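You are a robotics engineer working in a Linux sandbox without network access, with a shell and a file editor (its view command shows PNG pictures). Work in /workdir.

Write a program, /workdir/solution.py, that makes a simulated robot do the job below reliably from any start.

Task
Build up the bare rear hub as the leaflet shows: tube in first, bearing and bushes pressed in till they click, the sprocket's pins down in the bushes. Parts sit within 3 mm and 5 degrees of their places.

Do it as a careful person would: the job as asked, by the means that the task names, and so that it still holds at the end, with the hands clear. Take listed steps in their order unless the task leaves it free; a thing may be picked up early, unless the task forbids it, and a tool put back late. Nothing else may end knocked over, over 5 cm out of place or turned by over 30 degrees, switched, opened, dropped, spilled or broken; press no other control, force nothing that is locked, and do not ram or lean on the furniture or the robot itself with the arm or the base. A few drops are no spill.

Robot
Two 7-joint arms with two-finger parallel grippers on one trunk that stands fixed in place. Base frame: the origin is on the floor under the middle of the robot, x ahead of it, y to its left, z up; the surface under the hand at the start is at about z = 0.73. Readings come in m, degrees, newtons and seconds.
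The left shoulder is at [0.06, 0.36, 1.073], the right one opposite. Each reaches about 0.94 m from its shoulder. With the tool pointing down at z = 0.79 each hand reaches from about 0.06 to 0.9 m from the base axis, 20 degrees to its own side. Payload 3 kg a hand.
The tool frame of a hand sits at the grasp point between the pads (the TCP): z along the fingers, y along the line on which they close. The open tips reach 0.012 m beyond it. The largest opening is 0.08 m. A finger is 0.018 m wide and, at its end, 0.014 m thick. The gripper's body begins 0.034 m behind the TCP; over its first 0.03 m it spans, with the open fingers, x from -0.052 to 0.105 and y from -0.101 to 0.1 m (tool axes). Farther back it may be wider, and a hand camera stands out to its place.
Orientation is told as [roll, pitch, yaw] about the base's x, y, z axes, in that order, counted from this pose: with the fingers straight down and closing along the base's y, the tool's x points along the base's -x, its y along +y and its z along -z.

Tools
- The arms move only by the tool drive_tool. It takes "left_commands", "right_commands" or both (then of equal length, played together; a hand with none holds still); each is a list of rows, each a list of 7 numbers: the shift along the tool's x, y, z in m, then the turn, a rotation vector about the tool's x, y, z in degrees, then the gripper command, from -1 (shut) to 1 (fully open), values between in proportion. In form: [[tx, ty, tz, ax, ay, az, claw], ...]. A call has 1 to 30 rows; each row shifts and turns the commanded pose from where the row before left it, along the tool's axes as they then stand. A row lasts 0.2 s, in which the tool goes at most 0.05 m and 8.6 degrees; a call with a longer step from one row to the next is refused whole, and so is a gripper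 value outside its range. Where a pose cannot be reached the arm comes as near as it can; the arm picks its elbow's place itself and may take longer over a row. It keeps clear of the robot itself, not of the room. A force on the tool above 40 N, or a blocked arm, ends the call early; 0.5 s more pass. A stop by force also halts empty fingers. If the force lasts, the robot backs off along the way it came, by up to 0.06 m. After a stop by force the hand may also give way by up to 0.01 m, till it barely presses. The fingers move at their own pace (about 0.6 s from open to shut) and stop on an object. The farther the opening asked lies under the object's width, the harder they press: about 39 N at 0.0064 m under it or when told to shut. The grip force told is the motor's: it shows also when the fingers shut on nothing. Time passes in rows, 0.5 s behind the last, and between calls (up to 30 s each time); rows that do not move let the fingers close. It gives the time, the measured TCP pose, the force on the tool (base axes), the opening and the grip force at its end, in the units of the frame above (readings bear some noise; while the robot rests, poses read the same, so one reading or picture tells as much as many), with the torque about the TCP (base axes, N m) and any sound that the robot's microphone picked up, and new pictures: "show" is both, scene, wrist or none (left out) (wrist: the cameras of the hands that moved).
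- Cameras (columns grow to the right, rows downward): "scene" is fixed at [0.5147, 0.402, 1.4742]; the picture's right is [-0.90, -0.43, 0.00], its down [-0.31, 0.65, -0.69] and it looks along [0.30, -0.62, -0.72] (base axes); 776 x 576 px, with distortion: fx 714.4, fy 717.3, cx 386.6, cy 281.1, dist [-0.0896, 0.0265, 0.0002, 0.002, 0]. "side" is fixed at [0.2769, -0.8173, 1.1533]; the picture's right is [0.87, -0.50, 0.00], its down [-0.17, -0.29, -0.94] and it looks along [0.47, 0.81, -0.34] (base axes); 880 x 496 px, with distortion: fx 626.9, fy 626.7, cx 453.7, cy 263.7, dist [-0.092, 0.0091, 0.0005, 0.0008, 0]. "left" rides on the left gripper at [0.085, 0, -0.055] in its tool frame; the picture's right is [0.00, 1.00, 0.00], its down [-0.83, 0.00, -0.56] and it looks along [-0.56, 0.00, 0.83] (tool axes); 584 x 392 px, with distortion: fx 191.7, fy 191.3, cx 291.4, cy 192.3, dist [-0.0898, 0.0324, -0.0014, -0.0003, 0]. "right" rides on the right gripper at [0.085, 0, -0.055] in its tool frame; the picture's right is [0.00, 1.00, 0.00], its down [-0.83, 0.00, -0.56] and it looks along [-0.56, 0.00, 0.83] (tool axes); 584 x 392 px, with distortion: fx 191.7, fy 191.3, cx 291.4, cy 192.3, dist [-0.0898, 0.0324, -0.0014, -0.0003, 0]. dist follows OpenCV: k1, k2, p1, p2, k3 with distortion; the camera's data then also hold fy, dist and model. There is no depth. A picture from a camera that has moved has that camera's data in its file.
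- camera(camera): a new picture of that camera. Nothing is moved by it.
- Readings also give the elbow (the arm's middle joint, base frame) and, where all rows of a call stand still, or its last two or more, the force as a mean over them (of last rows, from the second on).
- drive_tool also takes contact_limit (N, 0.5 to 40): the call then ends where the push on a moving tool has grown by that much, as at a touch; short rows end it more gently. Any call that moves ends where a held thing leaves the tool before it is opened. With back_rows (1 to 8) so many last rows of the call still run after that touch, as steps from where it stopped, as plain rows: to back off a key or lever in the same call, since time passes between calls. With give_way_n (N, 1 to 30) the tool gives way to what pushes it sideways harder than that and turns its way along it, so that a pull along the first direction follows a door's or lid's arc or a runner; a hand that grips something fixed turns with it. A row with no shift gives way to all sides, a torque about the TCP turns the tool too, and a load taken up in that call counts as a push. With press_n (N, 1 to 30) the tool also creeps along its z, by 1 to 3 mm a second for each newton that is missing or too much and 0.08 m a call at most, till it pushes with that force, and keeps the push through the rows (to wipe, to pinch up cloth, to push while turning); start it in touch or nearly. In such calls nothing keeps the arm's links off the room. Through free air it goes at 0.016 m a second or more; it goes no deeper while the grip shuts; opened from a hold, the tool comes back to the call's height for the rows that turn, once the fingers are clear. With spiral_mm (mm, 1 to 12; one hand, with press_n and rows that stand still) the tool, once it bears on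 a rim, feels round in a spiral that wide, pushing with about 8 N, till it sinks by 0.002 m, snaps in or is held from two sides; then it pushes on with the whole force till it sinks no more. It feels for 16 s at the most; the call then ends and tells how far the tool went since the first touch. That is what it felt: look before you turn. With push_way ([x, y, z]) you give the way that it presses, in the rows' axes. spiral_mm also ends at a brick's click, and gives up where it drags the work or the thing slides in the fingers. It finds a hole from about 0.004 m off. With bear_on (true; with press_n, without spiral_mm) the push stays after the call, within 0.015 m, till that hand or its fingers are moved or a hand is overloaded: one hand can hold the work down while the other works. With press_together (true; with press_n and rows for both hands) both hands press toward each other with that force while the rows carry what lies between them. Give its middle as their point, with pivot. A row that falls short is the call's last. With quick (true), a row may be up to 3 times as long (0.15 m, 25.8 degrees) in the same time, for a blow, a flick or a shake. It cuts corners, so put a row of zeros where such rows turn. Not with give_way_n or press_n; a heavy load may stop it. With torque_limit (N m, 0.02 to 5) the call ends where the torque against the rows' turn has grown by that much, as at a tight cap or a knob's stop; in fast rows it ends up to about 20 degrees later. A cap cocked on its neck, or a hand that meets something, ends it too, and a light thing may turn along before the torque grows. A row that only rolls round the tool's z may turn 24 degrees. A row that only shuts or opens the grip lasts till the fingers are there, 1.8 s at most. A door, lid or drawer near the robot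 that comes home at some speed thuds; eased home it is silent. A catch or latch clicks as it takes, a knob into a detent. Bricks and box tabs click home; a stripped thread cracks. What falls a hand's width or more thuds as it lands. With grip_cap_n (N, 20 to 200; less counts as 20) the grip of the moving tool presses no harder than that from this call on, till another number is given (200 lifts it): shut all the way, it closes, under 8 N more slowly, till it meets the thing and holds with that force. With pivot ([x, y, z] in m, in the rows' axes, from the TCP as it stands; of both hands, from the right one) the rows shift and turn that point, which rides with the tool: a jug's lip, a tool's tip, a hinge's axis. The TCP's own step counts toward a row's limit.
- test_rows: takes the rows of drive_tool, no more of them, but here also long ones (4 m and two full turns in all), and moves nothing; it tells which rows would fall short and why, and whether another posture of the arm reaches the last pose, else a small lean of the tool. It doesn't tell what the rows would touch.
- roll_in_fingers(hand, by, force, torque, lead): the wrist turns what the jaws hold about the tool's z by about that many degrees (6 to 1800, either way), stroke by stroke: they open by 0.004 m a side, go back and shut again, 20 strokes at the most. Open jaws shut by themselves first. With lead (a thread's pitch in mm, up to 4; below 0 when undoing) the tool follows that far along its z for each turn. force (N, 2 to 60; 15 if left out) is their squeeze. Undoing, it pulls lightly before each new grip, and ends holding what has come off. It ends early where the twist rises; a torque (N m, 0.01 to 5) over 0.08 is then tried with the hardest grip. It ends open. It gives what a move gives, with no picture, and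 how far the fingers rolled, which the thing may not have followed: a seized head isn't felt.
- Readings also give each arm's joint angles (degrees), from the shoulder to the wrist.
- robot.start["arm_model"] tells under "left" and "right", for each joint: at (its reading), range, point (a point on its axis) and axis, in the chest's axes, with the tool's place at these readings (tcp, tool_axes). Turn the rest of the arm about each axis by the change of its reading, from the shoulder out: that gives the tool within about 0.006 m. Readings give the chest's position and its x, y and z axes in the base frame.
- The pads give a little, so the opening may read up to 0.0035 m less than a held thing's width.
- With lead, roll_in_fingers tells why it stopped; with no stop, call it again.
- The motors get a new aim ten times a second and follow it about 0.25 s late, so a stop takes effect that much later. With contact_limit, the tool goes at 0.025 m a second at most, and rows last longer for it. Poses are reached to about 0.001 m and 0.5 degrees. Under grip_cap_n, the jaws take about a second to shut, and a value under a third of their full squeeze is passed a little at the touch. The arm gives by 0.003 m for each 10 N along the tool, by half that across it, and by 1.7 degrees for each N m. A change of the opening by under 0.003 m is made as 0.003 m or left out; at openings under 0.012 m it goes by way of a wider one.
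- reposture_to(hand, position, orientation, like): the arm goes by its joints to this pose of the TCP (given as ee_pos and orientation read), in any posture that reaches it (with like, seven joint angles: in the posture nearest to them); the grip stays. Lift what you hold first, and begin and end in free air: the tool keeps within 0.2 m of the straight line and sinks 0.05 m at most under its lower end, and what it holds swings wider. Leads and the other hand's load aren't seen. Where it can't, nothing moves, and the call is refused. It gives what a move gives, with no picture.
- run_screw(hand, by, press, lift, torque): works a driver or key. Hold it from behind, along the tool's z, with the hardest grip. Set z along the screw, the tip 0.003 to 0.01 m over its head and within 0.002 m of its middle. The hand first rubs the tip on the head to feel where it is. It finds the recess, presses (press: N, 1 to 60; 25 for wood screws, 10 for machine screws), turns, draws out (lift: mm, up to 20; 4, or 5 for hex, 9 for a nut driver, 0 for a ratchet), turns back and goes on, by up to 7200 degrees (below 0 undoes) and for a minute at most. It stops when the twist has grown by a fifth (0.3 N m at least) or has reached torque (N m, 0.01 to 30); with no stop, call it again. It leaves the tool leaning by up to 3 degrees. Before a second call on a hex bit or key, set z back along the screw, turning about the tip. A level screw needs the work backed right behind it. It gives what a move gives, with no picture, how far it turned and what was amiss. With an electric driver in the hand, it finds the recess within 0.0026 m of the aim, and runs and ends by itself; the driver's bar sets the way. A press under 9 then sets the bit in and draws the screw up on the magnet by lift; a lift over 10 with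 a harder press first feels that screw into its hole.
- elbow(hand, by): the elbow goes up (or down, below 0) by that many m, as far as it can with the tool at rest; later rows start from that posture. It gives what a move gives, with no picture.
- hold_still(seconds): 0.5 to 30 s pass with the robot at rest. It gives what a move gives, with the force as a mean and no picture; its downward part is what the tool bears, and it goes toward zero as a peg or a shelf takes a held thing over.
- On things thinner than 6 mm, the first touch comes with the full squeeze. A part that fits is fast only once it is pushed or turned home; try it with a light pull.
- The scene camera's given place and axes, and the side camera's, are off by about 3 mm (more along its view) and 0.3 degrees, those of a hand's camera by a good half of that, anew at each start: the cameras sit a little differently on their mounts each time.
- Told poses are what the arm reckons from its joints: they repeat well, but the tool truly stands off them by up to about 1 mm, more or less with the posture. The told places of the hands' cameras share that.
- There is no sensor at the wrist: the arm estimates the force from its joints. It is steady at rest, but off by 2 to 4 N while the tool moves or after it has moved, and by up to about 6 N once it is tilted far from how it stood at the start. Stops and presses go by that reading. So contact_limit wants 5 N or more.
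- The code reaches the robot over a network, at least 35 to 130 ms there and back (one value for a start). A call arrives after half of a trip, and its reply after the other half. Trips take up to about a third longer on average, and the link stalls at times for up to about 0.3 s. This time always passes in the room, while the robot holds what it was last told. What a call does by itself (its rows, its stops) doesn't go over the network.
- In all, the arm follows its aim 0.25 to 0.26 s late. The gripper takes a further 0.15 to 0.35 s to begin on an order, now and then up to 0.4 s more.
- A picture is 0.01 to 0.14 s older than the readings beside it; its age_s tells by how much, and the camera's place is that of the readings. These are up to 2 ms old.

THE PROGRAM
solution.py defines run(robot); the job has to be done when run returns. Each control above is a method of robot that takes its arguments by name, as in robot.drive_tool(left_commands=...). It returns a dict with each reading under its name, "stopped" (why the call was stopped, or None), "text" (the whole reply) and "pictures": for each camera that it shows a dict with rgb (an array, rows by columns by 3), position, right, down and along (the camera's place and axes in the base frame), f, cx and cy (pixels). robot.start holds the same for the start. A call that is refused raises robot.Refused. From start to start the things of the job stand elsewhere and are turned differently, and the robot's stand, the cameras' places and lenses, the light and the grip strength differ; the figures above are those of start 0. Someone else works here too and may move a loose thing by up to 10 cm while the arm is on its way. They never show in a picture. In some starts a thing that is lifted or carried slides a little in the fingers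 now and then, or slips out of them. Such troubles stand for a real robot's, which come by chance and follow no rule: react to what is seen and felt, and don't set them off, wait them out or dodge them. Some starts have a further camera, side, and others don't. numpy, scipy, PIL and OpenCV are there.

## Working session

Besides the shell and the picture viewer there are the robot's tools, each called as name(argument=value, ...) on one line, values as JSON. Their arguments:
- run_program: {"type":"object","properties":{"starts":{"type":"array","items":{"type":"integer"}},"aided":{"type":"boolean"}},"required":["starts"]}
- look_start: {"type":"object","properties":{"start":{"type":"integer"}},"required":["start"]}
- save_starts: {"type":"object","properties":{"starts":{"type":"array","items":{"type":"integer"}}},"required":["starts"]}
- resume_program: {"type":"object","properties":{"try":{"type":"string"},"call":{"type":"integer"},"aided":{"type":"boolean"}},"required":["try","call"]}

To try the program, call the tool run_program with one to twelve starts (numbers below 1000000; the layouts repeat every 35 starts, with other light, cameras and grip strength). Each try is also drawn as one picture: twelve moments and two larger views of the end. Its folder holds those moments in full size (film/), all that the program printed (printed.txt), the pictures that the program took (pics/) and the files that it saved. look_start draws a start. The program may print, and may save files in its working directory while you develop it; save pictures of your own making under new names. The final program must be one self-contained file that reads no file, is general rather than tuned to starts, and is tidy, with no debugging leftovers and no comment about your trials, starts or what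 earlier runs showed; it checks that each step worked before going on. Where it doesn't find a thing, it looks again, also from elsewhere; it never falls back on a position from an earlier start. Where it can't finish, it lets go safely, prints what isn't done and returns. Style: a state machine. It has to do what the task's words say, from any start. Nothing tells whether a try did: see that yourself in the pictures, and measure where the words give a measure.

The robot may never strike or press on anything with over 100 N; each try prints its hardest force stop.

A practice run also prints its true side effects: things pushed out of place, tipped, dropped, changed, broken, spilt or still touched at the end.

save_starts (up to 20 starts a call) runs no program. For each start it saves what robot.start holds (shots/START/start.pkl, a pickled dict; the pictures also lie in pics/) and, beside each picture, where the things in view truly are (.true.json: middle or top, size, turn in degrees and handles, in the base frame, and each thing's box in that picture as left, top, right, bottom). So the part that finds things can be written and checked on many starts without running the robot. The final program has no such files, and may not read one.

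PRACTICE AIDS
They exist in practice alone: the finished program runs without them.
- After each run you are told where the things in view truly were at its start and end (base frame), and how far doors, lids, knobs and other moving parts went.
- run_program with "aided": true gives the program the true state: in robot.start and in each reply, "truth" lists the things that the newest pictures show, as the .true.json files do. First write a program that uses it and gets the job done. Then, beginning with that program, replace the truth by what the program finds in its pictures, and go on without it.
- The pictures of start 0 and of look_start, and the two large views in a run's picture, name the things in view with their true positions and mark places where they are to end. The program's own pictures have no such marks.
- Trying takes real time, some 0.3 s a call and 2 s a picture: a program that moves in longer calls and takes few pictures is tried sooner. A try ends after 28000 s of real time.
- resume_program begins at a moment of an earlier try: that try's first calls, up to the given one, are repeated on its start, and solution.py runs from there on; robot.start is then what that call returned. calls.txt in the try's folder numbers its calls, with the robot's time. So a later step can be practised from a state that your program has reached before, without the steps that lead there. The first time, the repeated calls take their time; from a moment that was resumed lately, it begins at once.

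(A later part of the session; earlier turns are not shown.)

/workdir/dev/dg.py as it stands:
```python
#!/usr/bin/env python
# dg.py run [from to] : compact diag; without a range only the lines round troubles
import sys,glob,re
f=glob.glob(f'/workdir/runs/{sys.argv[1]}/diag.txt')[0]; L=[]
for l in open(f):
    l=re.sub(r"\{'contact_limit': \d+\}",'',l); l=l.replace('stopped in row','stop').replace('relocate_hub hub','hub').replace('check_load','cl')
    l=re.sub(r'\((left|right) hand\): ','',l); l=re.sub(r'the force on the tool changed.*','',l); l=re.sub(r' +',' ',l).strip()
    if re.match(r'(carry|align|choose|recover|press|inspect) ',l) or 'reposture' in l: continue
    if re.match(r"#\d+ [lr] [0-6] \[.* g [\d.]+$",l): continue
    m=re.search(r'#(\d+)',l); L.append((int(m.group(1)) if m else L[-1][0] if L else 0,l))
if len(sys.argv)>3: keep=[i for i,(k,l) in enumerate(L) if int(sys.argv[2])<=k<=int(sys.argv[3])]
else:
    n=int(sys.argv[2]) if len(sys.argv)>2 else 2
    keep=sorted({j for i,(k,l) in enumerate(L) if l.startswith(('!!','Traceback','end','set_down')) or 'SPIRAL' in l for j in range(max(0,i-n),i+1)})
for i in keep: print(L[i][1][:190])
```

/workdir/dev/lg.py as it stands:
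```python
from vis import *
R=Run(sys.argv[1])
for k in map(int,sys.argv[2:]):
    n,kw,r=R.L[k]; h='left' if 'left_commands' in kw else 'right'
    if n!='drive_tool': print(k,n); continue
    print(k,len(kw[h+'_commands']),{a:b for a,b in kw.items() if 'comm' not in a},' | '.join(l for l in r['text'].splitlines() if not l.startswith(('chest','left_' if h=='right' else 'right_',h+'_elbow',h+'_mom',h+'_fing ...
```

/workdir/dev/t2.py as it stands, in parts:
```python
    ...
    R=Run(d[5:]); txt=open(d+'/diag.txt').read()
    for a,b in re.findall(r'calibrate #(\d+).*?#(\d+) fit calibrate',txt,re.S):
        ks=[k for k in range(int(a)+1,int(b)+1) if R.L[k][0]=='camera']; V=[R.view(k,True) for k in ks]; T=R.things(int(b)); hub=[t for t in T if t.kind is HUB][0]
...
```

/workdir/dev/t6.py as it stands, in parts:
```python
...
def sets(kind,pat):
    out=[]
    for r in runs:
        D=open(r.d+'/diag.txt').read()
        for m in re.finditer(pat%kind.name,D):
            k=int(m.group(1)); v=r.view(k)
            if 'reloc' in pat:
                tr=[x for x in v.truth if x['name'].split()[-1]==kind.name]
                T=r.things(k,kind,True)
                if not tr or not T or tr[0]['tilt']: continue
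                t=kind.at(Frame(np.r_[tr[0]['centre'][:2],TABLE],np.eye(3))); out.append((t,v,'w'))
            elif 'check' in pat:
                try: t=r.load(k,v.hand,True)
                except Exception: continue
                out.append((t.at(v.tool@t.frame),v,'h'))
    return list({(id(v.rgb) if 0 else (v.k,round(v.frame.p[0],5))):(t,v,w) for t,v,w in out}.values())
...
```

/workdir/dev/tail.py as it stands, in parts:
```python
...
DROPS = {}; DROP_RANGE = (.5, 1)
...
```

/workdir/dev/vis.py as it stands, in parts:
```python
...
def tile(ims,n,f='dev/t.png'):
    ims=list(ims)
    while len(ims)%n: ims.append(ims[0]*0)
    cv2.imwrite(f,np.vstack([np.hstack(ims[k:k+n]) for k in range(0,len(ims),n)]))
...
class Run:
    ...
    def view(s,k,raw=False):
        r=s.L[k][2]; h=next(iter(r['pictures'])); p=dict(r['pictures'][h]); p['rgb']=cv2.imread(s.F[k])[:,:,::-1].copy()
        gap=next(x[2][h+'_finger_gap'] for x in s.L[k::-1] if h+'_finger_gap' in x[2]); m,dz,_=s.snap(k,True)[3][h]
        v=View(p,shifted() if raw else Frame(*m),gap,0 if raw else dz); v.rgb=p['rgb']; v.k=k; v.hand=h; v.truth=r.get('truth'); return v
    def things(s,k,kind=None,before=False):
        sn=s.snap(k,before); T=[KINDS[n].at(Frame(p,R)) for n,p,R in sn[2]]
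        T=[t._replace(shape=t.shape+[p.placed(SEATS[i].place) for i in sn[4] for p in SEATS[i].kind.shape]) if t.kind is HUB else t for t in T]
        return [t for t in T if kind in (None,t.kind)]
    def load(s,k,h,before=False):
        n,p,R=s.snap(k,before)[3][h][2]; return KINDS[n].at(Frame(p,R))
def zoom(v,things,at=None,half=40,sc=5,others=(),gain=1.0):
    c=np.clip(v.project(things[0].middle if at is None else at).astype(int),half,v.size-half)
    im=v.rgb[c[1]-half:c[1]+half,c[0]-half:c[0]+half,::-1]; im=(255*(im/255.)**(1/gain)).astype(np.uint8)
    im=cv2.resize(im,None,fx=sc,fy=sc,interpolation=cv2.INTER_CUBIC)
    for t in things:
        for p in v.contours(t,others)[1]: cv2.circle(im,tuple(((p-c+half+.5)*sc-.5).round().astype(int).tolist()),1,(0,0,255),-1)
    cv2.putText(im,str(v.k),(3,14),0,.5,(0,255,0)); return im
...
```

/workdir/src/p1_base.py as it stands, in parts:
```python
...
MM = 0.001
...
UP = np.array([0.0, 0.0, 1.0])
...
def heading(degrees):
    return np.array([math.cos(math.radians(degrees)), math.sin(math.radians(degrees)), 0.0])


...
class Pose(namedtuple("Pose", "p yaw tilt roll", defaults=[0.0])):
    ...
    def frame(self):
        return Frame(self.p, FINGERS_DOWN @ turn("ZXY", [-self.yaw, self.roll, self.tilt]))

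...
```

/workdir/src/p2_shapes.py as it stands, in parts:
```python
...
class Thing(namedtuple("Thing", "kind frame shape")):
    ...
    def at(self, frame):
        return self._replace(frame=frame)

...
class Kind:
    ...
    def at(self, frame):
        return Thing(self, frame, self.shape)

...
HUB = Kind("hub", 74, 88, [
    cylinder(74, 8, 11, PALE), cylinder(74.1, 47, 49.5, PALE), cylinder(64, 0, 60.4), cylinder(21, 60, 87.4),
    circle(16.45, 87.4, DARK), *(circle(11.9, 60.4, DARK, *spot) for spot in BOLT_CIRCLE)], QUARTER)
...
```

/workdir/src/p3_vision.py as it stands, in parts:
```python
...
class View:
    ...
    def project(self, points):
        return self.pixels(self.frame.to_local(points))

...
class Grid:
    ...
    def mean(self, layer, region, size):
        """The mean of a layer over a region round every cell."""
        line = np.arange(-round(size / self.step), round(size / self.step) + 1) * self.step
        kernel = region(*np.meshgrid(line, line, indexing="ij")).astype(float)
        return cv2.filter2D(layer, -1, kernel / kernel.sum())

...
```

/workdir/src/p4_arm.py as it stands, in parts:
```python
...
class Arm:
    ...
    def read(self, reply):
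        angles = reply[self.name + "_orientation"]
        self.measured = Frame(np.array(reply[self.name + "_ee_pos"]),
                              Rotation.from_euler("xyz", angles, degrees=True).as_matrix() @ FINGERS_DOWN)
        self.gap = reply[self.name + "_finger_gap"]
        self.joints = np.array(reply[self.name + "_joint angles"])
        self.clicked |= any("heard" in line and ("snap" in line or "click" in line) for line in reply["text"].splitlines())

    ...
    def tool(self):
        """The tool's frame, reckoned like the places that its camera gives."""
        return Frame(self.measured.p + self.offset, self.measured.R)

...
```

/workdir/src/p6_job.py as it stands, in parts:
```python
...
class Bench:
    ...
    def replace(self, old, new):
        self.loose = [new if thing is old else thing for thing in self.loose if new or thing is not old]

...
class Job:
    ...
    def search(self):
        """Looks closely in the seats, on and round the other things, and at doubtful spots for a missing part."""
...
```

run_program(starts=[5,8,9,11,12,13,14,15,16,17], aided=true)

```text
start 5: the program ran to its end; ended at 692 s after 329 calls; force stops 0; side effects: none; picture: runs/012_start5/film.png
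truly, at the start (base frame, m): bare rear hub middle [0.78, -0.05, 0.774], turned -90.0 degrees; black bearing spacer tube middle [0.85, 0.06, 0.751], turned 153.0 degrees; rear sprocket middle [0.628, -0.22, 0.749], turned -73.0 degrees; axle collar middle [0.773, -0.3, 0.742], turned 41.0 degrees; sealed wheel bearing middle [0.621, -0.085, 0.735], turned -33.0 degrees; rubber cush bush middle [0.619, -0.019, 0.744], turned 28.0 degrees; rubber cush bush middle [0.752, 0.121, 0.744], turned 94.0 degrees; rubber cush bush middle [0.688, 0.129, 0.744], turned -38.0 degrees; rubber cush bush middle [0.843, 0.153, 0.744], turned -95.0 degrees; collar block middle [0.775, -0.22, 0.737], turned -90.0 degrees
truly, at the end (base frame, m): bare rear hub middle [0.779, -0.05, 0.774], turned -90.0 degrees; black bearing spacer tube middle [0.779, -0.05, 0.79], turned 168.0 degrees; rear sprocket middle [0.779, -0.05, 0.801], turned 0.0 degrees; axle collar middle [0.779, -0.05, 0.825], turned 53.0 degrees; sealed wheel bearing middle [0.779, -0.05, 0.816], turned -88.0 degrees; rubber cush bush middle [0.807, -0.078, 0.784], turned 13.0 degrees; rubber cush bush middle [0.751, -0.021, 0.784], turned 48.0 degrees; rubber cush bush middle [0.807, -0.022, 0.784], turned -39.0 degrees; rubber cush bush middle [0.75, -0.078, 0.784], turned -65.0 degrees; blue plastic tray middle [0.76, 0.495, 0.745], turned -90.0 degrees
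Setback: the sprocket slipped out of the fingers.
The hub is built up.

start 8: the program ran to its end; ended at 500 s after 282 calls; force stops 0; side effects: none; picture: runs/012_start8/film.png
truly, at the start (base frame, m): bare rear hub middle [0.832, -0.177, 0.774], turned -85.0 degrees; black bearing spacer tube middle [0.776, -0.017, 0.751], turned 104.0 degrees; rear sprocket middle [0.706, -0.354, 0.749], turned -93.0 degrees; axle collar middle [0.693, -0.211, 0.742], turned -70.0 degrees; sealed wheel bearing middle [0.847, -0.003, 0.735], turned 105.0 degrees; rubber cush bush middle [0.623, 0.01, 0.744], turned -26.0 degrees; rubber cush bush middle [0.677, -0.089, 0.744], turned 11.0 degrees; rubber cush bush middle [0.82, 0.052, 0.744], turned 81.0 degrees; rubber cush bush middle [0.623, -0.046, 0.744], turned -13.0 degrees; blue plastic tray middle [0.81, 0.395, 0.745], turned -90.0 degrees; collar block middle [0.825, -0.32, 0.737], turned -90.0 degrees
truly, at the end (base frame, m): bare rear hub middle [0.826, -0.176, 0.774], turned -85.0 degrees; black bearing spacer tube middle [0.827, -0.176, 0.79], turned 87.0 degrees; rear sprocket middle [0.827, -0.176, 0.801], turned 5.0 degrees; axle collar middle [0.826, -0.176, 0.825], turned -44.0 degrees; sealed wheel bearing middle [0.826, -0.176, 0.816], turned 91.0 degrees; rubber cush bush middle [0.8, -0.206, 0.784], turned 170.0 degrees; rubber cush bush middle [0.796, -0.15, 0.784], turned 147.0 degrees; rubber cush bush middle [0.857, -0.202, 0.784], turned 21.0 degrees; rubber cush bush middle [0.852, -0.145, 0.784], turned 45.0 degrees
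Setback: the tube has shifted in the fingers.
The hub is built up.

start 9: the program ran to its end; ended at 733 s after 355 calls; force stops 0; side effects: none; picture: runs/012_start9/film.png
truly, at the start (base frame, m): bare rear hub middle [0.789, -0.18, 0.774], turned -83.0 degrees; black bearing spacer tube middle [0.809, -0.057, 0.751], turned 97.0 degrees; rear sprocket middle [0.613, -0.169, 0.749], turned 83.0 degrees; axle collar middle [0.711, -0.381, 0.742], turned 152.0 degrees; sealed wheel bearing middle [0.592, 0.005, 0.735], turned -59.0 degrees; rubber cush bush middle [0.76, 0.014, 0.744], turned -51.0 degrees; rubber cush bush middle [0.744, 0.073, 0.744], turned 7.0 degrees; rubber cush bush middle [0.652, -0.059, 0.744], turned -172.0 degrees; rubber cush bush middle [0.877, 0.128, 0.744], turned 158.0 degrees; blue plastic tray middle [0.76, 0.395, 0.745], turned -90.0 degrees; collar block middle [0.755, -0.341, 0.737], turned -107.0 degrees
truly, at the end (base frame, m): bare rear hub middle [0.792, -0.173, 0.774], turned -88.0 degrees; black bearing spacer tube middle [0.792, -0.174, 0.79], turned 62.0 degrees; rear sprocket middle [0.792, -0.174, 0.801], turned -178.0 degrees; axle collar middle [0.792, -0.174, 0.825], turned -165.0 degrees; sealed wheel bearing middle [0.792, -0.173, 0.816], turned -30.0 degrees; rubber cush bush middle [0.765, -0.203, 0.784], turned -151.0 degrees; rubber cush bush middle [0.821, -0.201, 0.784], turned -52.0 degrees; rubber cush bush middle [0.819, -0.144, 0.784], turned -157.0 degrees; rubber cush bush middle [0.763, -0.146, 0.784], turned 129.0 degrees; collar block middle [0.755, -0.341, 0.737], turned -107.0 degrees; blue plastic tray middle [0.76, 0.395, 0.745], turned -90.0 degrees
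Setback: the tube cannot be pressed.
Setback: the left hand cannot take the tube.
Setback: the tube is out of reach.
Setback: the bearing did not go in.
Setback: the bush is not where it was.
The hub is built up.

start 11: the program ran to its end; ended at 1385 s after 555 calls; force stops 0; side effects: none; picture: runs/012_start11/film.png
truly, at the start (base frame, m): bare rear hub middle [0.788, -0.082, 0.774], turned -94.0 degrees; black bearing spacer tube middle [0.794, 0.224, 0.751], turned 36.0 degrees; rear sprocket middle [0.598, -0.161, 0.749], turned -61.0 degrees; axle collar middle [0.623, -0.01, 0.742], turned -164.0 degrees; sealed wheel bearing middle [0.675, 0.134, 0.735], turned -111.0 degrees; rubber cush bush middle [0.798, 0.054, 0.744], turned 8.0 degrees; rubber cush bush middle [0.685, 0.046, 0.744], turned -144.0 degrees; rubber cush bush middle [0.58, 0.17, 0.744], turned 12.0 degrees; rubber cush bush middle [0.671, 0.218, 0.744], turned -121.0 degrees; collar block middle [0.775, -0.22, 0.737], turned -90.0 degrees
truly, at the end (base frame, m): bare rear hub middle [0.788, -0.082, 0.774], turned -94.0 degrees; black bearing spacer tube middle [0.788, -0.082, 0.79], turned -23.0 degrees; rear sprocket middle [0.788, -0.082, 0.801], turned -4.0 degrees; axle collar middle [0.788, -0.082, 0.825], turned -149.0 degrees; sealed wheel bearing middle [0.788, -0.082, 0.816], turned -145.0 degrees; rubber cush bush middle [0.761, -0.052, 0.784], turned 9.0 degrees; rubber cush bush middle [0.814, -0.112, 0.784], turned 155.0 degrees; rubber cush bush middle [0.758, -0.108, 0.784], turned -151.0 degrees; rubber cush bush middle [0.818, -0.056, 0.784], turned -123.0 degrees; blue plastic tray middle [0.76, 0.495, 0.745], turned -90.0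 degrees
Setback: the tube is not in its seat.
Setback: the tube is not where it was.
Setback: the tube is not in sight.
Setback: the tube is out of reach.
Setback: the bush slipped out of the fingers.
Setback: the bush slipped out of the fingers.
Setback: the bush slipped out of the fingers.
Setback: the sprocket slipped out of the fingers.
Setback: the sprocket slipped out of the fingers.
The hub is built up.

start 12: the program ran to its end; ended at 553 s after 299 calls; force stops 0; side effects: none; picture: runs/012_start12/film.png
truly, at the start (base frame, m): bare rear hub middle [0.817, -0.037, 0.774], turned -93.0 degrees; black bearing spacer tube middle [0.691, -0.04, 0.751], turned -163.0 degrees; rear sprocket middle [0.695, -0.21, 0.749], turned 95.0 degrees; axle collar middle [0.683, -0.083, 0.742], turned -85.0 degrees; sealed wheel bearing middle [0.688, 0.226, 0.735], turned -177.0 degrees; rubber cush bush middle [0.677, 0.027, 0.744], turned -80.0 degrees; rubber cush bush middle [0.765, 0.09, 0.744], turned -163.0 degrees; rubber cush bush middle [0.794, 0.187, 0.744], turned 127.0 degrees; rubber cush bush middle [0.609, 0.071, 0.744], turned 60.0 degrees; blue plastic tray middle [0.81, 0.495, 0.745], turned -90.0 degrees
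truly, at the end (base frame, m): bare rear hub middle [0.816, -0.037, 0.774], turned -93.0 degrees; black bearing spacer tube middle [0.816, -0.037, 0.79], turned -123.0 degrees; rear sprocket middle [0.815, -0.037, 0.801], turned 176.0 degrees; axle collar middle [0.816, -0.038, 0.825], turned -40.0 degrees; sealed wheel bearing middle [0.816, -0.037, 0.816], turned 138.0 degrees; rubber cush bush middle [0.786, -0.064, 0.784], turned -80.0 degrees; rubber cush bush middle [0.846, -0.011, 0.784], turned -132.0 degrees; rubber cush bush middle [0.789, -0.007, 0.784], turned 83.0 degrees; rubber cush bush middle [0.842, -0.067, 0.784], turned 45.0 degrees
Setback: the tube is out of reach.
The hub is built up.

start 13: the program ran to its end; ended at 567 s after 305 calls; force stops 0; side effects: none; picture: runs/012_start13/film.png
truly, at the start (base frame, m): bare rear hub middle [0.786, -0.191, 0.774], turned -87.0 degrees; black bearing spacer tube middle [0.812, -0.025, 0.751], turned 179.0 degrees; rear sprocket middle [0.586, -0.127, 0.749], turned 66.0 degrees; axle collar middle [0.637, -0.298, 0.742], turned 149.0 degrees; sealed wheel bearing middle [0.811, 0.115, 0.735], turned -53.0 degrees; rubber cush bush middle [0.634, 0.031, 0.744], turned 72.0 degrees; rubber cush bush middle [0.637, 0.127, 0.744], turned -54.0 degrees; rubber cush bush middle [0.832, -0.067, 0.744], turned 165.0 degrees; rubber cush bush middle [0.685, 0.087, 0.744], turned 169.0 degrees; blue plastic tray middle [0.76, 0.395, 0.745], turned -90.0 degrees; collar block middle [0.775, -0.32, 0.737], turned -90.0 degrees
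truly, at the end (base frame, m): bare rear hub middle [0.786, -0.191, 0.774], turned -87.0 degrees; black bearing spacer tube middle [0.785, -0.192, 0.79], turned -166.0 degrees; rear sprocket middle [0.785, -0.191, 0.801], turned -177.0 degrees; axle collar middle [0.786, -0.191, 0.825], turned -121.0 degrees; sealed wheel bearing middle [0.786, -0.191, 0.816], turned -68.0 degrees; rubber cush bush middle [0.813, -0.162, 0.784], turned 73.0 degrees; rubber cush bush middle [0.756, -0.164, 0.784], turned -128.0 degrees; rubber cush bush middle [0.759, -0.221, 0.784], turned 1.0 degrees; rubber cush bush middle [0.815, -0.218, 0.784], turned 109.0 degrees; blue plastic tray middle [0.76, 0.395, 0.745], turned -90.0 degrees
Setback: the bearing has to be taken differently.
The hub is built up.

start 14: the program ran to its end; ended at 522 s after 281 calls; force stops 0; side effects: none; picture: runs/012_start14/film.png
truly, at the start (base frame, m): bare rear hub middle [0.75, 0.003, 0.774], turned -177.0 degrees; black bearing spacer tube middle [0.668, 0.281, 0.751], turned -101.0 degrees; rear sprocket middle [0.606, -0.212, 0.749], turned 32.0 degrees; axle collar middle [0.625, -0.055, 0.742], turned -77.0 degrees; sealed wheel bearing middle [0.727, 0.224, 0.735], turned -131.0 degrees; rubber cush bush middle [0.846, 0.167, 0.744], turned -133.0 degrees; rubber cush bush middle [0.681, 0.151, 0.744], turned 88.0 degrees; rubber cush bush middle [0.623, 0.135, 0.744], turned 37.0 degrees; rubber cush bush middle [0.846, 0.254, 0.744], turned 19.0 degrees; collar block middle [0.775, -0.17, 0.737], turned -90.0 degrees; blue plastic tray middle [0.76, 0.545, 0.745], turned -90.0 degrees
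truly, at the end (base frame, m): bare rear hub middle [0.751, 0.003, 0.774], turned 179.0 degrees; black bearing spacer tube middle [0.751, 0.002, 0.79], turned -178.0 degrees; rear sprocket middle [0.751, 0.003, 0.801], turned 90.0 degrees; axle collar middle [0.751, 0.003, 0.825], turned -91.0 degrees; sealed wheel bearing middle [0.751, 0.003, 0.816], turned -180.0 degrees; rubber cush bush middle [0.779, -0.026, 0.784], turned -164.0 degrees; rubber cush bush middle [0.722, -0.025, 0.784], turned -52.0 degrees; rubber cush bush middle [0.723, 0.031, 0.784], turned 123.0 degrees; rubber cush bush middle [0.779, 0.031, 0.784], turned 46.0 degrees
Setback: the tube has shifted in the fingers.
The hub is built up.

start 15: the program ran to its end; ended at 566 s after 311 calls; force stops 0; side effects: none; picture: runs/012_start15/film.png
truly, at the start (base frame, m): bare rear hub middle [0.792, 0.031, 0.774], turned -89.0 degrees; black bearing spacer tube middle [0.841, 0.176, 0.751], turned -68.0 degrees; rear sprocket middle [0.627, -0.106, 0.749], turned -2.0 degrees; axle collar middle [0.805, -0.096, 0.742], turned 69.0 degrees; sealed wheel bearing middle [0.595, 0.249, 0.735], turned 38.0 degrees; rubber cush bush middle [0.633, 0.072, 0.744], turned 174.0 degrees; rubber cush bush middle [0.709, 0.172, 0.744], turned -175.0 degrees; rubber cush bush middle [0.666, 0.251, 0.744], turned -1.0 degrees; rubber cush bush middle [0.596, 0.147, 0.744], turned 134.0 degrees; collar block middle [0.775, -0.17, 0.737], turned -90.0 degrees
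truly, at the end (base frame, m): bare rear hub middle [0.79, 0.031, 0.774], turned -89.0 degrees; black bearing spacer tube middle [0.79, 0.031, 0.79], turned -92.0 degrees; rear sprocket middle [0.791, 0.031, 0.801], turned 1.0 degrees; axle collar middle [0.79, 0.032, 0.825], turned 18.0 degrees; sealed wheel bearing middle [0.79, 0.031, 0.816], turned -52.0 degrees; rubber cush bush middle [0.763, 0.003, 0.784], turned -171.0 degrees; rubber cush bush middle [0.819, 0.004, 0.784], turned 80.0 degrees; rubber cush bush middle [0.818, 0.06, 0.784], turned -5.0 degrees; rubber cush bush middle [0.762, 0.059, 0.784], turned -89.0 degrees
Setback: the bush slipped out of the fingers.
The hub is built up.

start 16: the program ran to its end; ended at 550 s after 288 calls; force stops 0; side effects: none; picture: runs/012_start16/film.png
truly, at the start (base frame, m): bare rear hub middle [0.784, -0.001, 0.774], turned -93.0 degrees; black bearing spacer tube middle [0.594, 0.035, 0.751], turned 89.0 degrees; rear sprocket middle [0.611, -0.094, 0.749], turned -176.0 degrees; axle collar middle [0.841, -0.193, 0.742], turned -2.0 degrees; sealed wheel bearing middle [0.828, 0.216, 0.735], turned -9.0 degrees; rubber cush bush middle [0.673, -0.21, 0.744], turned -144.0 degrees; rubber cush bush middle [0.768, -0.149, 0.744], turned -172.0 degrees; rubber cush bush middle [0.674, 0.157, 0.744], turned -117.0 degrees; rubber cush bush middle [0.597, 0.166, 0.744], turned -65.0 degrees; collar block middle [0.775, -0.27, 0.737], turned -90.0 degrees
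truly, at the end (base frame, m): bare rear hub middle [0.782, -0.004, 0.774], turned -100.0 degrees; black bearing spacer tube middle [0.782, -0.004, 0.79], turned 36.0 degrees; rear sprocket middle [0.782, -0.004, 0.801], turned -100.0 degrees; axle collar middle [0.782, -0.004, 0.825], turned 12.0 degrees; sealed wheel bearing middle [0.782, -0.004, 0.816], turned -30.0 degrees; rubber cush bush middle [0.815, 0.019, 0.784], turned -49.0 degrees; rubber cush bush middle [0.759, 0.029, 0.784], turned 123.0 degrees; rubber cush bush middle [0.749, -0.027, 0.784], turned -123.0 degrees; rubber cush bush middle [0.805, -0.037, 0.784], turned -113.0 degrees; blue plastic tray middle [0.76, 0.446, 0.745], turned -90.0 degrees
The hub is built up.

start 17: the program ran to its end; ended at 518 s after 288 calls; force stops 0; side effects: none; picture: runs/012_start17/film.png
truly, at the start (base frame, m): bare rear hub middle [0.78, -0.05, 0.774], turned -90.0 degrees; black bearing spacer tube middle [0.808, 0.061, 0.751], turned -161.0 degrees; rear sprocket middle [0.638, -0.235, 0.749], turned 84.0 degrees; axle collar middle [0.728, 0.136, 0.742], turned 146.0 degrees; sealed wheel bearing middle [0.615, 0.027, 0.735], turned 57.0 degrees; rubber cush bush middle [0.577, -0.059, 0.744], turned 23.0 degrees; rubber cush bush middle [0.777, 0.207, 0.744], turned 13.0 degrees; rubber cush bush middle [0.673, -0.086, 0.744], turned -14.0 degrees; rubber cush bush middle [0.84, 0.232, 0.744], turned -152.0 degrees; collar block middle [0.775, -0.22, 0.737], turned -90.0 degrees; blue plastic tray middle [0.76, 0.495, 0.745], turned -90.0 degrees
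truly, at the end (base frame, m): bare rear hub middle [0.778, -0.053, 0.774], turned -90.0 degrees; black bearing spacer tube middle [0.779, -0.053, 0.79], turned 124.0 degrees; rear sprocket middle [0.778, -0.054, 0.801], turned 180.0 degrees; axle collar middle [0.778, -0.054, 0.825], turned 118.0 degrees; sealed wheel bearing middle [0.778, -0.053, 0.816], turned -2.0 degrees; rubber cush bush middle [0.806, -0.025, 0.784], turned 98.0 degrees; rubber cush bush middle [0.75, -0.025, 0.784], turned -32.0 degrees; rubber cush bush middle [0.807, -0.081, 0.784], turned -44.0 degrees; rubber cush bush middle [0.75, -0.082, 0.784], turned -121.0 degrees; blue plastic tray middle [0.76, 0.495, 0.745], turned -90.0 degrees
The hub is built up.
```

```bash
cd /workdir
for s in 8 14 12 13; do echo "== $s"; python dev/dg.py 012_start$s 2 | grep -v "^lea"; done; echo == 9; python dev/dg.py 012_start9 30 150 | grep -v "^lea\|hub q0.[89]" | cut -c1-140
```

```text
== 8
#39 cl tube q0.62 err[-6.2 -0.3 -3.3] tilt0 MOVED [-18.2 0.1 39.2] up19.8
#39 hub q0.90 [ 831.2 -177.8 774.1] err[-0.8 -0.8 0.1] tilt0 188 129
!! the tube has shifted in the fingers
#46 r 24 [ 836.4 -176.3 850.7] F [0.5, -0.4, -1.0] g 0.0163 stop 15
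#47 r 2 {'press_n': 10, 'spiral_mm': 3} [ 831.6 -176.4 832.8] F [1.3, 0.1, 2.0] g 0.0163 stop 2 it sank and bears again, or is held fro
INS tube depth 22.6/20.8 off [-4. -0.9] SPIRAL
#275 r 11 [ 831.7 -177.3 846. ] F [-0.8, -0.8, -0.9] g 0.0227 stop 10
#276 r 2 {'press_n': 10, 'spiral_mm': 3} [ 825.7 -176.3 839.6] F [1.4, 1.8, -1.3] g 0.0227 stop 2 it sank and bears again, or is held fro
INS collar depth 8.1/8.0 off [-5.4 -0.9] SPIRAL
#281 fit find_in_seat collar q0.74 err[-1.3 -0.5 -0.4] tilt0
finish #281 t785 right
end t788 calls 283 sim 499.5
== 14
#37 cl tube q0.63 err[-5.4 2. -3.7] tilt1 MOVED [-17.9 0.1 38.1] up19.9
#37 hub q0.89 [749.6 3.3 774.3] err[-0.4 0.3 0.3] tilt0 188 130
!! the tube has shifted in the fingers
#44 l 24 [753.3 1.7 848.4] F [-2.2, -1.3, 0.7] g 0.0161 stop 14
#45 l 2 {'press_n': 10, 'spiral_mm': 3} [749.2 3.7 832.8] F [-0.9, -1.9, 0.2] g 0.0157 stop 2 it sank and bears again, or is held from
INS tube depth 19.9/19.7 off [-4.5 -0.8] SPIRAL
#213 l 16 [779.1 -23.4 815.4] F [-0.6, -1.6, -1.4] g 0.0227 stop 13
#214 l 2 {'press_n': 10, 'spiral_mm': 3} [778.7 -26.2 804.8] F [1.7, 0.8, 4.3] g 0.0227
INS bush depth 13.8/12.4 off [1.5 2.5] SPIRAL
#280 fit find_in_seat collar q0.74 err[-0.6 -0. -0.9] tilt0
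finish #280 t797 left
end t800 calls 282 sim 521.7
== 12
survey #3 t10 right
!! the tube is out of reach
#298 fit find_in_seat collar q0.73 err[ 1.8 -0. 0.5] tilt0
finish #298 t994 right
end t997 calls 300 sim 553.4
== 13
#59 l 12 [811.6 114.9 749.1] F [0.7, -0.2, -1.2] g 0.0559
#61 fit grasp bearing q0.78 err[ 1.2 1. -0.1] tilt0 load [-4.7 -0.4 18.4] up15.2
set_down #62 t351 left
#65 l 18 [746.2 24.3 748.8] F [-0.7, -0.5, 2.9] g 0.0304
!! the bearing has to be taken differently
#238 r 15 [ 760.1 -219.7 814.7] F [0.0, -2.8, 0.0] g 0.0226 stop 11
#239 r 2 {'press_n': 10, 'spiral_mm': 3} [ 758.9 -220.4 804.2] F [-0.3, -0.4, 1.4] g 0.0226 stop 2 it sank and bears again, or is held fro
INS bush depth 13.1/11.8 off [0.8 0.4] SPIRAL
#304 fit find_in_seat collar q0.78 err[ 0.3 -0.9 -0.2] tilt0
finish #304 t941 right
end t944 calls 306 sim 566.6
== 9
#30 relocate tube q0.73 [809.9 -58.4 751. ] err[ 0.9 -1.4 -0. ] tilt0
#32 r 12 [809. -58.2 766.8] F [0.1, 0.7, 3.6] g 0.041
#34 fit grasp tube q0.75 err[ 1.2 -0.9 -0. ] tilt0 load [-9.4 0.4 37.5] up14.9
#37 cl tube q0.69 err[ 1.4 -1.7 0.1] tilt0
#40 cl tube q0.45 err[ 0.4 -2. -0.3] tilt0
insert #40 t238 right reach16.8 y180 t15
#44 r 20 [ 790.1 -180.5 832.5] F [-1.9, 1.4, 3.7] g 0.0162
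INS tube depth 15.4/16.8 off [0.5 0.5]
#45 cl tube q0.68 err[ 0.9 -1.7 0.4] tilt0
#49 fit find_in_seat tube q0.67 err[ 2.3 -2.7 3.1] tilt0
!! the tube cannot be pressed
survey #50 t253 right
approach #61 t377 left tube [893.4 57. 751. ] c26.4 y-195 t45 r0 room12 None
#64 relocate tube q0.26 [895.7 68. 751. ] err[106.7 248. -39. ] tilt0
#64 relocate tube q0.43 [905.2 55.3 738.5] err[116.2 235.3 -51.5] tilt0
!! the left hand cannot take the tube
!! the tube is out of reach
survey #65 t401 left
search #75 t483 right
#81 fit find_in_seat tube q0.45 err[ 0. -1.5 -1.8] tilt0
#83 fit find_in_seat tube q0.49 err[-0.1 -2.9 0.7] tilt0
approach #83 t516 right bearing [592.1 4.2 735. ] c1.5 y150 t15 r0 room12 [ 0. 0. 81.]
#86 relocate bearing q0.90 [592.7 4.1 735. ] err[ 0.7 -0.9 -0. ] tilt0
grasp #86 t524 right bearing [592.7 4.1 735. ] c1.5 y150 t15 r0 room12 [ 0. 0. 81.]
#89 relocate bearing q0.90 [592.7 3.9 734.9] err[ 0.7 -1.1 -0.1] tilt0
#91 r 12 [592.1 4.9 746.7] F [1.4, -0.6, 2.7] g 0.0562
#93 fit grasp bearing q0.80 err[ 0.5 -1.5 0. ] tilt0 load [-4.3 0.2 17.9] up15.0
#96 cl bearing q0.74 err[ 1.2 -1.5 0.1] tilt0
#99 cl bearing q0.76 err[ 1.3 -1.2 -0.2] tilt0
insert #99 t549 right reach3.6 y180 t15
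#104 r 2 {'press_n': 10, 'spiral_mm': 3} [ 792.4 -178.6 832.4] F [-6.2, 2.9, 10.9] g 0.0308
INS bearing depth 2.0/3.6 off [ 2.7 -1.9] SPIRAL
#105 cl bearing q0.71 err[ 1.1 -1.8 -0.2] tilt1
!! the bearing did not go in
#109 cl bearing q0.71 err[ 0.3 -1.5 -0.3] tilt0
#112 cl bearing q0.75 err[ 1.3 -1.3 -0.4] tilt1
insert #112 t613 right reach3.6 y180 t15
#117 r 2 {'press_n': 10, 'spiral_mm': 3} [ 792.8 -174. 832.5] F [-1.3, -2.6, 8.8] g 0.0308
INS bearing depth 2.2/3.6 off [ 1.6 -4.6] SPIRAL
#118 cl bearing q0.71 err[-0.2 -1.3 -1.5] tilt6 MOVED [-5.2 0.2 18.9] up11.5
#123 fit find_in_seat bearing q0.85 err[ 0.8 -1.6 -0.2] tilt0
#128 r 8 {'press_n': 30} [ 799.7 -174.5 835.4] F [-1.3, -0.9, 31.8] g 0.0 heard: snap
#133 fit find_in_seat bearing q0.82 err[ 0.7 -1.7 -0. ] tilt0
approach #133 t699 right bush [760.7 12.8 744. ] c4.7 y195 t10 r0 room12 [ -0. -40. 40.]
#136 relocate bush q0.83 [761.4 12.7 744. ] err[ 1.4 -1.3 0. ] tilt0
grasp #136 t709 right bush [761.4 12.7 744. ] c4.7 y195 t10 r0 room12 [ -0. -40. 40.]
#139 relocate bush q0.38 [761.4 12.7 744. ] err[-23.6 43.7 0. ] tilt0
!! the bush is not where it was
survey #140 t716 right
```

```bash
cd /workdir && python dev/dg.py 012_start8 262 282 | cut -c1-130; python dev/dg.py 012_start11 30 64 | grep -v "^lea\|hub q0.[89]" | cut -c1-130; cat > dev/t5.py <<'E'
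from vis import *
ims=[]
for name,k in (('012_start8',39),('012_start14',37),('012_start9',40),('012_start9',37)):
    r=Run(name); v=r.view(k); t=r.load(k-1,v.hand,k!=37 and 0); t0=r.load(k,v.hand,True); t1=r.load(k,v.hand)
    ims+=[zoom(v,[t0.at(v.tool@t0.frame)],None,45,4,gain=1.3),zoom(v,[t1.at(v.tool@t1.frame)],t0.at(v.tool@t0.frame).middle,45,4,gain=1.3)]
tile(ims,4)
E
python dev/t5.py
```

```text
#263 r 12 [ 693.1 -210.1 756.6] F [0.3, 0.3, 0.6] g 0.0477
#265 fit grasp collar q0.81 err[-0.7 0.2 0. ] tilt0 load [-4.3 0.2 25.1] up9.9
#268 cl collar q0.74 err[-1.1 -0.7 0.5] tilt0
#268 hub q0.77 [ 830.9 -177.7 774.1] err[-0.1 -0.7 0.1] tilt0 236
#271 cl collar q0.78 err[-1. -1. -0.4] tilt0
#271 hub q0.80 [ 830.9 -177.8 774. ] err[-0.1 -0.8 0. ] tilt0 236 171
insert #271 t740 right reach8.0 y180 t10
#275 r 11 [ 831.7 -177.3 846. ] F [-0.8, -0.8, -0.9] g 0.0227 stop 10
#276 r 2 {'press_n': 10, 'spiral_mm': 3} [ 825.7 -176.3 839.6] F [1.4, 1.8, -1.3] g 0.0227 stop 2 it sank and bears again, or is h
INS collar depth 8.1/8.0 off [-5.4 -0.9] SPIRAL
#277 cl collar q0.72 err[-0.5 -1.1 -0.2] tilt0
#281 hub q0.78 [ 825.7 -176.4 774. ] err[-0.3 -0.4 0. ] tilt0 159
#281 fit find_in_seat collar q0.74 err[-1.3 -0.5 -0.4] tilt0
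finish #281 t785 right
end t788 calls 283 sim 499.5
#31 fit grasp tube q0.52 err[-1.1 0. -0. ] tilt0 load [-16.5 -0.3 34.8] up24.7
#34 cl tube q0.72 err[-0.7 0.5 0.2] tilt0
#37 cl tube q0.51 err[-0.6 0.8 0.3] tilt0
insert #37 t231 left reach16.0 y-210 t25
#41 l 19 [788. -82. 832.] F [-2.2, 0.6, -0.2] g 0.0163
INS tube depth 15.9/16.0 off [0.4 0.3]
#42 cl tube q0.61 err[-0.5 -0.1 0.2] tilt0
#46 fit find_in_seat tube q0.07 err[ 0.3 -0.7 5.9] tilt0
!! the tube is not in its seat
survey #47 t246 left
search #58 t362 right
```

View /workdir/dev/t.png

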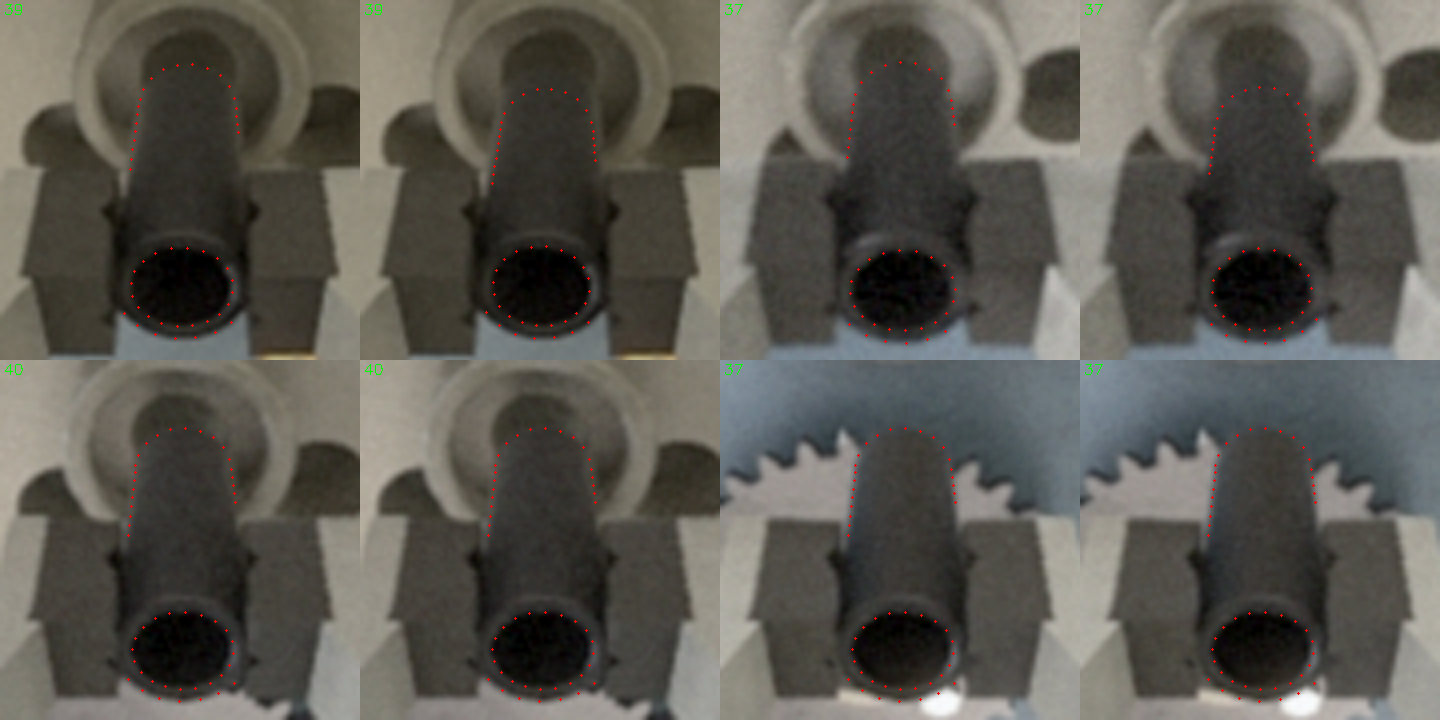

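```bash
cd /workdir && python dev/lg.py 012_start8 276 | grep -v "^left\|^right\|chest\|^time" | cut -c1-600;  python dev/lg.py 012_start9 104 | grep -v "^left\|^right\|chest\|^time" | cut -c1-600; python dev/dg.py 012_start11 64 130 | grep "find_in\|stray\|!!\|^sea\|^surv" | cut -c1-130
```

```text
276 2 {'press_n': 10, 'push_way': [-0.16848937956500257, 0.001720376224965143, 0.9857019677769974], 'spiral_mm': 3} time_s: 491.2 | right_ee_pos: [0.8257, -0.1763, 0.8396] | right_orientation: [0.0, 10.4, 179.6] | right_ft_force: [1.4, 1.8, -1.3] | right_mean force: [0.16, -1.49, 6.3] | right_finger_gap: 0.0227 | right_joint angles: [8.1, 55.2, 8.2, 71.1, -12.8, 44.4, -159.0] | right joints allow a turn about the tool's z of: [300.0, -60.0] | the right tool went since the first touch: [-0.0056, 0.001, -0.0002] | stopped in row 2 (right hand): it sank and bears again, or is held from two sides;
104 2 {'press_n': 10, 'push_way': [-0.26050450864264835, 0.0, 0.9654726308792251], 'spiral_mm': 3} time_s: 282.9 | right_ee_pos: [0.7924, -0.1786, 0.8324] | right_orientation: [0.0, 14.8, 178.9] | right_ft_force: [-6.2, 2.9, 10.9] | right_mean force: [0.1, -0.24, 9.29] | right_finger_gap: 0.0308 | right_joint angles: [10.0, 47.8, 5.0, 87.2, -13.9, 31.4, -155.0] | right joints allow a turn about the tool's z of: [310.0, -70.0] | the right tool went since the first touch: [0.0023, 0.0016, 0.0]
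#66 fit find_in_seat tube q0.30 err[ 1.3 1. 13.4] tilt0
#66 stray tube q0.47 [ 767.4 -107.1 816.8] tilt18 err[-20.6 -25.1 26.8] tilt0 n68775 t139
!! the tube is not where it was
survey #81 t577 right
search #90 t624 left
#97 fit find_in_seat tube q0.35 err[-1.2 -0.3 -1.1] tilt0
#97 stray tube q0.37 [797.5 -82.3 826.3] tilt35 err[ 9.5 -0.3 36.3] tilt0 n68663 t121
#105 stray tube q0.29 [505.9 165.9 718.6] tilt91 err[-282.1 247.9 -71.4] tilt0 n3951 t9
#111 stray tube q0.26 [508.1 177.5 725.1] tilt89 err[-279.9 259.5 -64.9] tilt0 n3951 t8
#119 stray tube q0.30 [508.8 105.2 722.5] tilt93 err[-279.2 187.2 -67.5] tilt0 n3951 t11
#128 stray tube q0.33 [ 607.3 -120.3 784.3] tilt38 err[-180.7 -38.3 -5.7] tilt0 n44896 t51
```

```bash
cd /workdir && cat > dev/t5.py <<'E'
from vis import *
import re
def ratio(v,hub,hs=(0,)):
    g=cv2.GaussianBlur(v.rgb.astype(np.float32),(0,0),.8).mean(2); lo=np.percentile(g,.2)
    def tone(r,z):
        p=hub.frame.p+np.array([heading(a)*r+UP*z for a in range(0,360,30)])*MM; uv=v.project(p).astype(np.float32); return cv2.remap(g,uv[None],None,1).mean()
    return [(tone(4,81+h)/tone(18.7,87.4)) for h in hs],(tone(4,81)-lo)/(tone(18.7,87.4)-lo)
for name in sorted(glob.glob('runs/01[012]_*')):
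    try:
        r=Run(name[5:]); D=open(r.d+'/diag.txt').read()
        k=int(re.search(r'#(\d+) fit find_in_seat tube',D).group(1)); k0=int(re.search(r'#(\d+) fit calibrate',D).group(1))
    except Exception: continue
    hub=r.things(k,HUB)[0]; ks=[j for j in r.F if j<=k0][-4:]
    E=[ratio(r.view(j),hub) for j in ks]; a,b=ratio(r.view(k),hub,(0,3,6,9))
    print(name[5:].replace('start',''),'empty %d %d'%(min(e[0][0] for e in E)*100,min(e[1] for e in E)*100),'full',*['%d'%(x*100) for x in a],'| %d'%(b*100),end=' ;; ')
E
python dev/t5.py
```

```text
011_0 empty 31 9 full 7 14 26 39 | -19 ;; 011_1 empty 36 21 full 5 14 28 44 | -22 ;; 011_10 empty 31 14 full 3 11 23 37 | -11 ;; 011_11 empty 27 5 full 17 18 21 25 | -7 ;; 011_12 empty 33 13 full 4 9 20 34 | -15 ;; 011_20 empty 33 17 full 7 13 20 32 | -16 ;; 011_5 empty 34 16 full 4 10 22 36 | -12 ;; 011_7 empty 36 21 full 4 12 23 37 | -17 ;; 011_8 empty 37 7 full 3 10 23 39 | -23 ;; 011_9 empty 31 9 full 7 15 25 40 | -13 ;; 012_11 empty 27 6 full 16 16 20 24 | -8 ;; 012_12 empty 43 28 full 39 41 44 47 | 17 ;; 012_13 empty 37 19 full 4 9 22 36 | -12 ;; 012_14 empty 37 18 full 7 14 24 35 | -6 ;; 012_15 empty 35 20 full 5 10 21 35 | -10 ;; 012_16 empty 33 14 full 9 17 27 38 | -10 ;; 012_17 empty 27 11 full 4 10 19 33 | -10 ;; 012_5 empty 37 20 full 4 10 21 34 | -11 ;; 012_8 empty 35 9 full 4 11 24 39 | -23 ;; 012_9 empty 33 12 full 5 9 24 41 | -14 ;; 
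```

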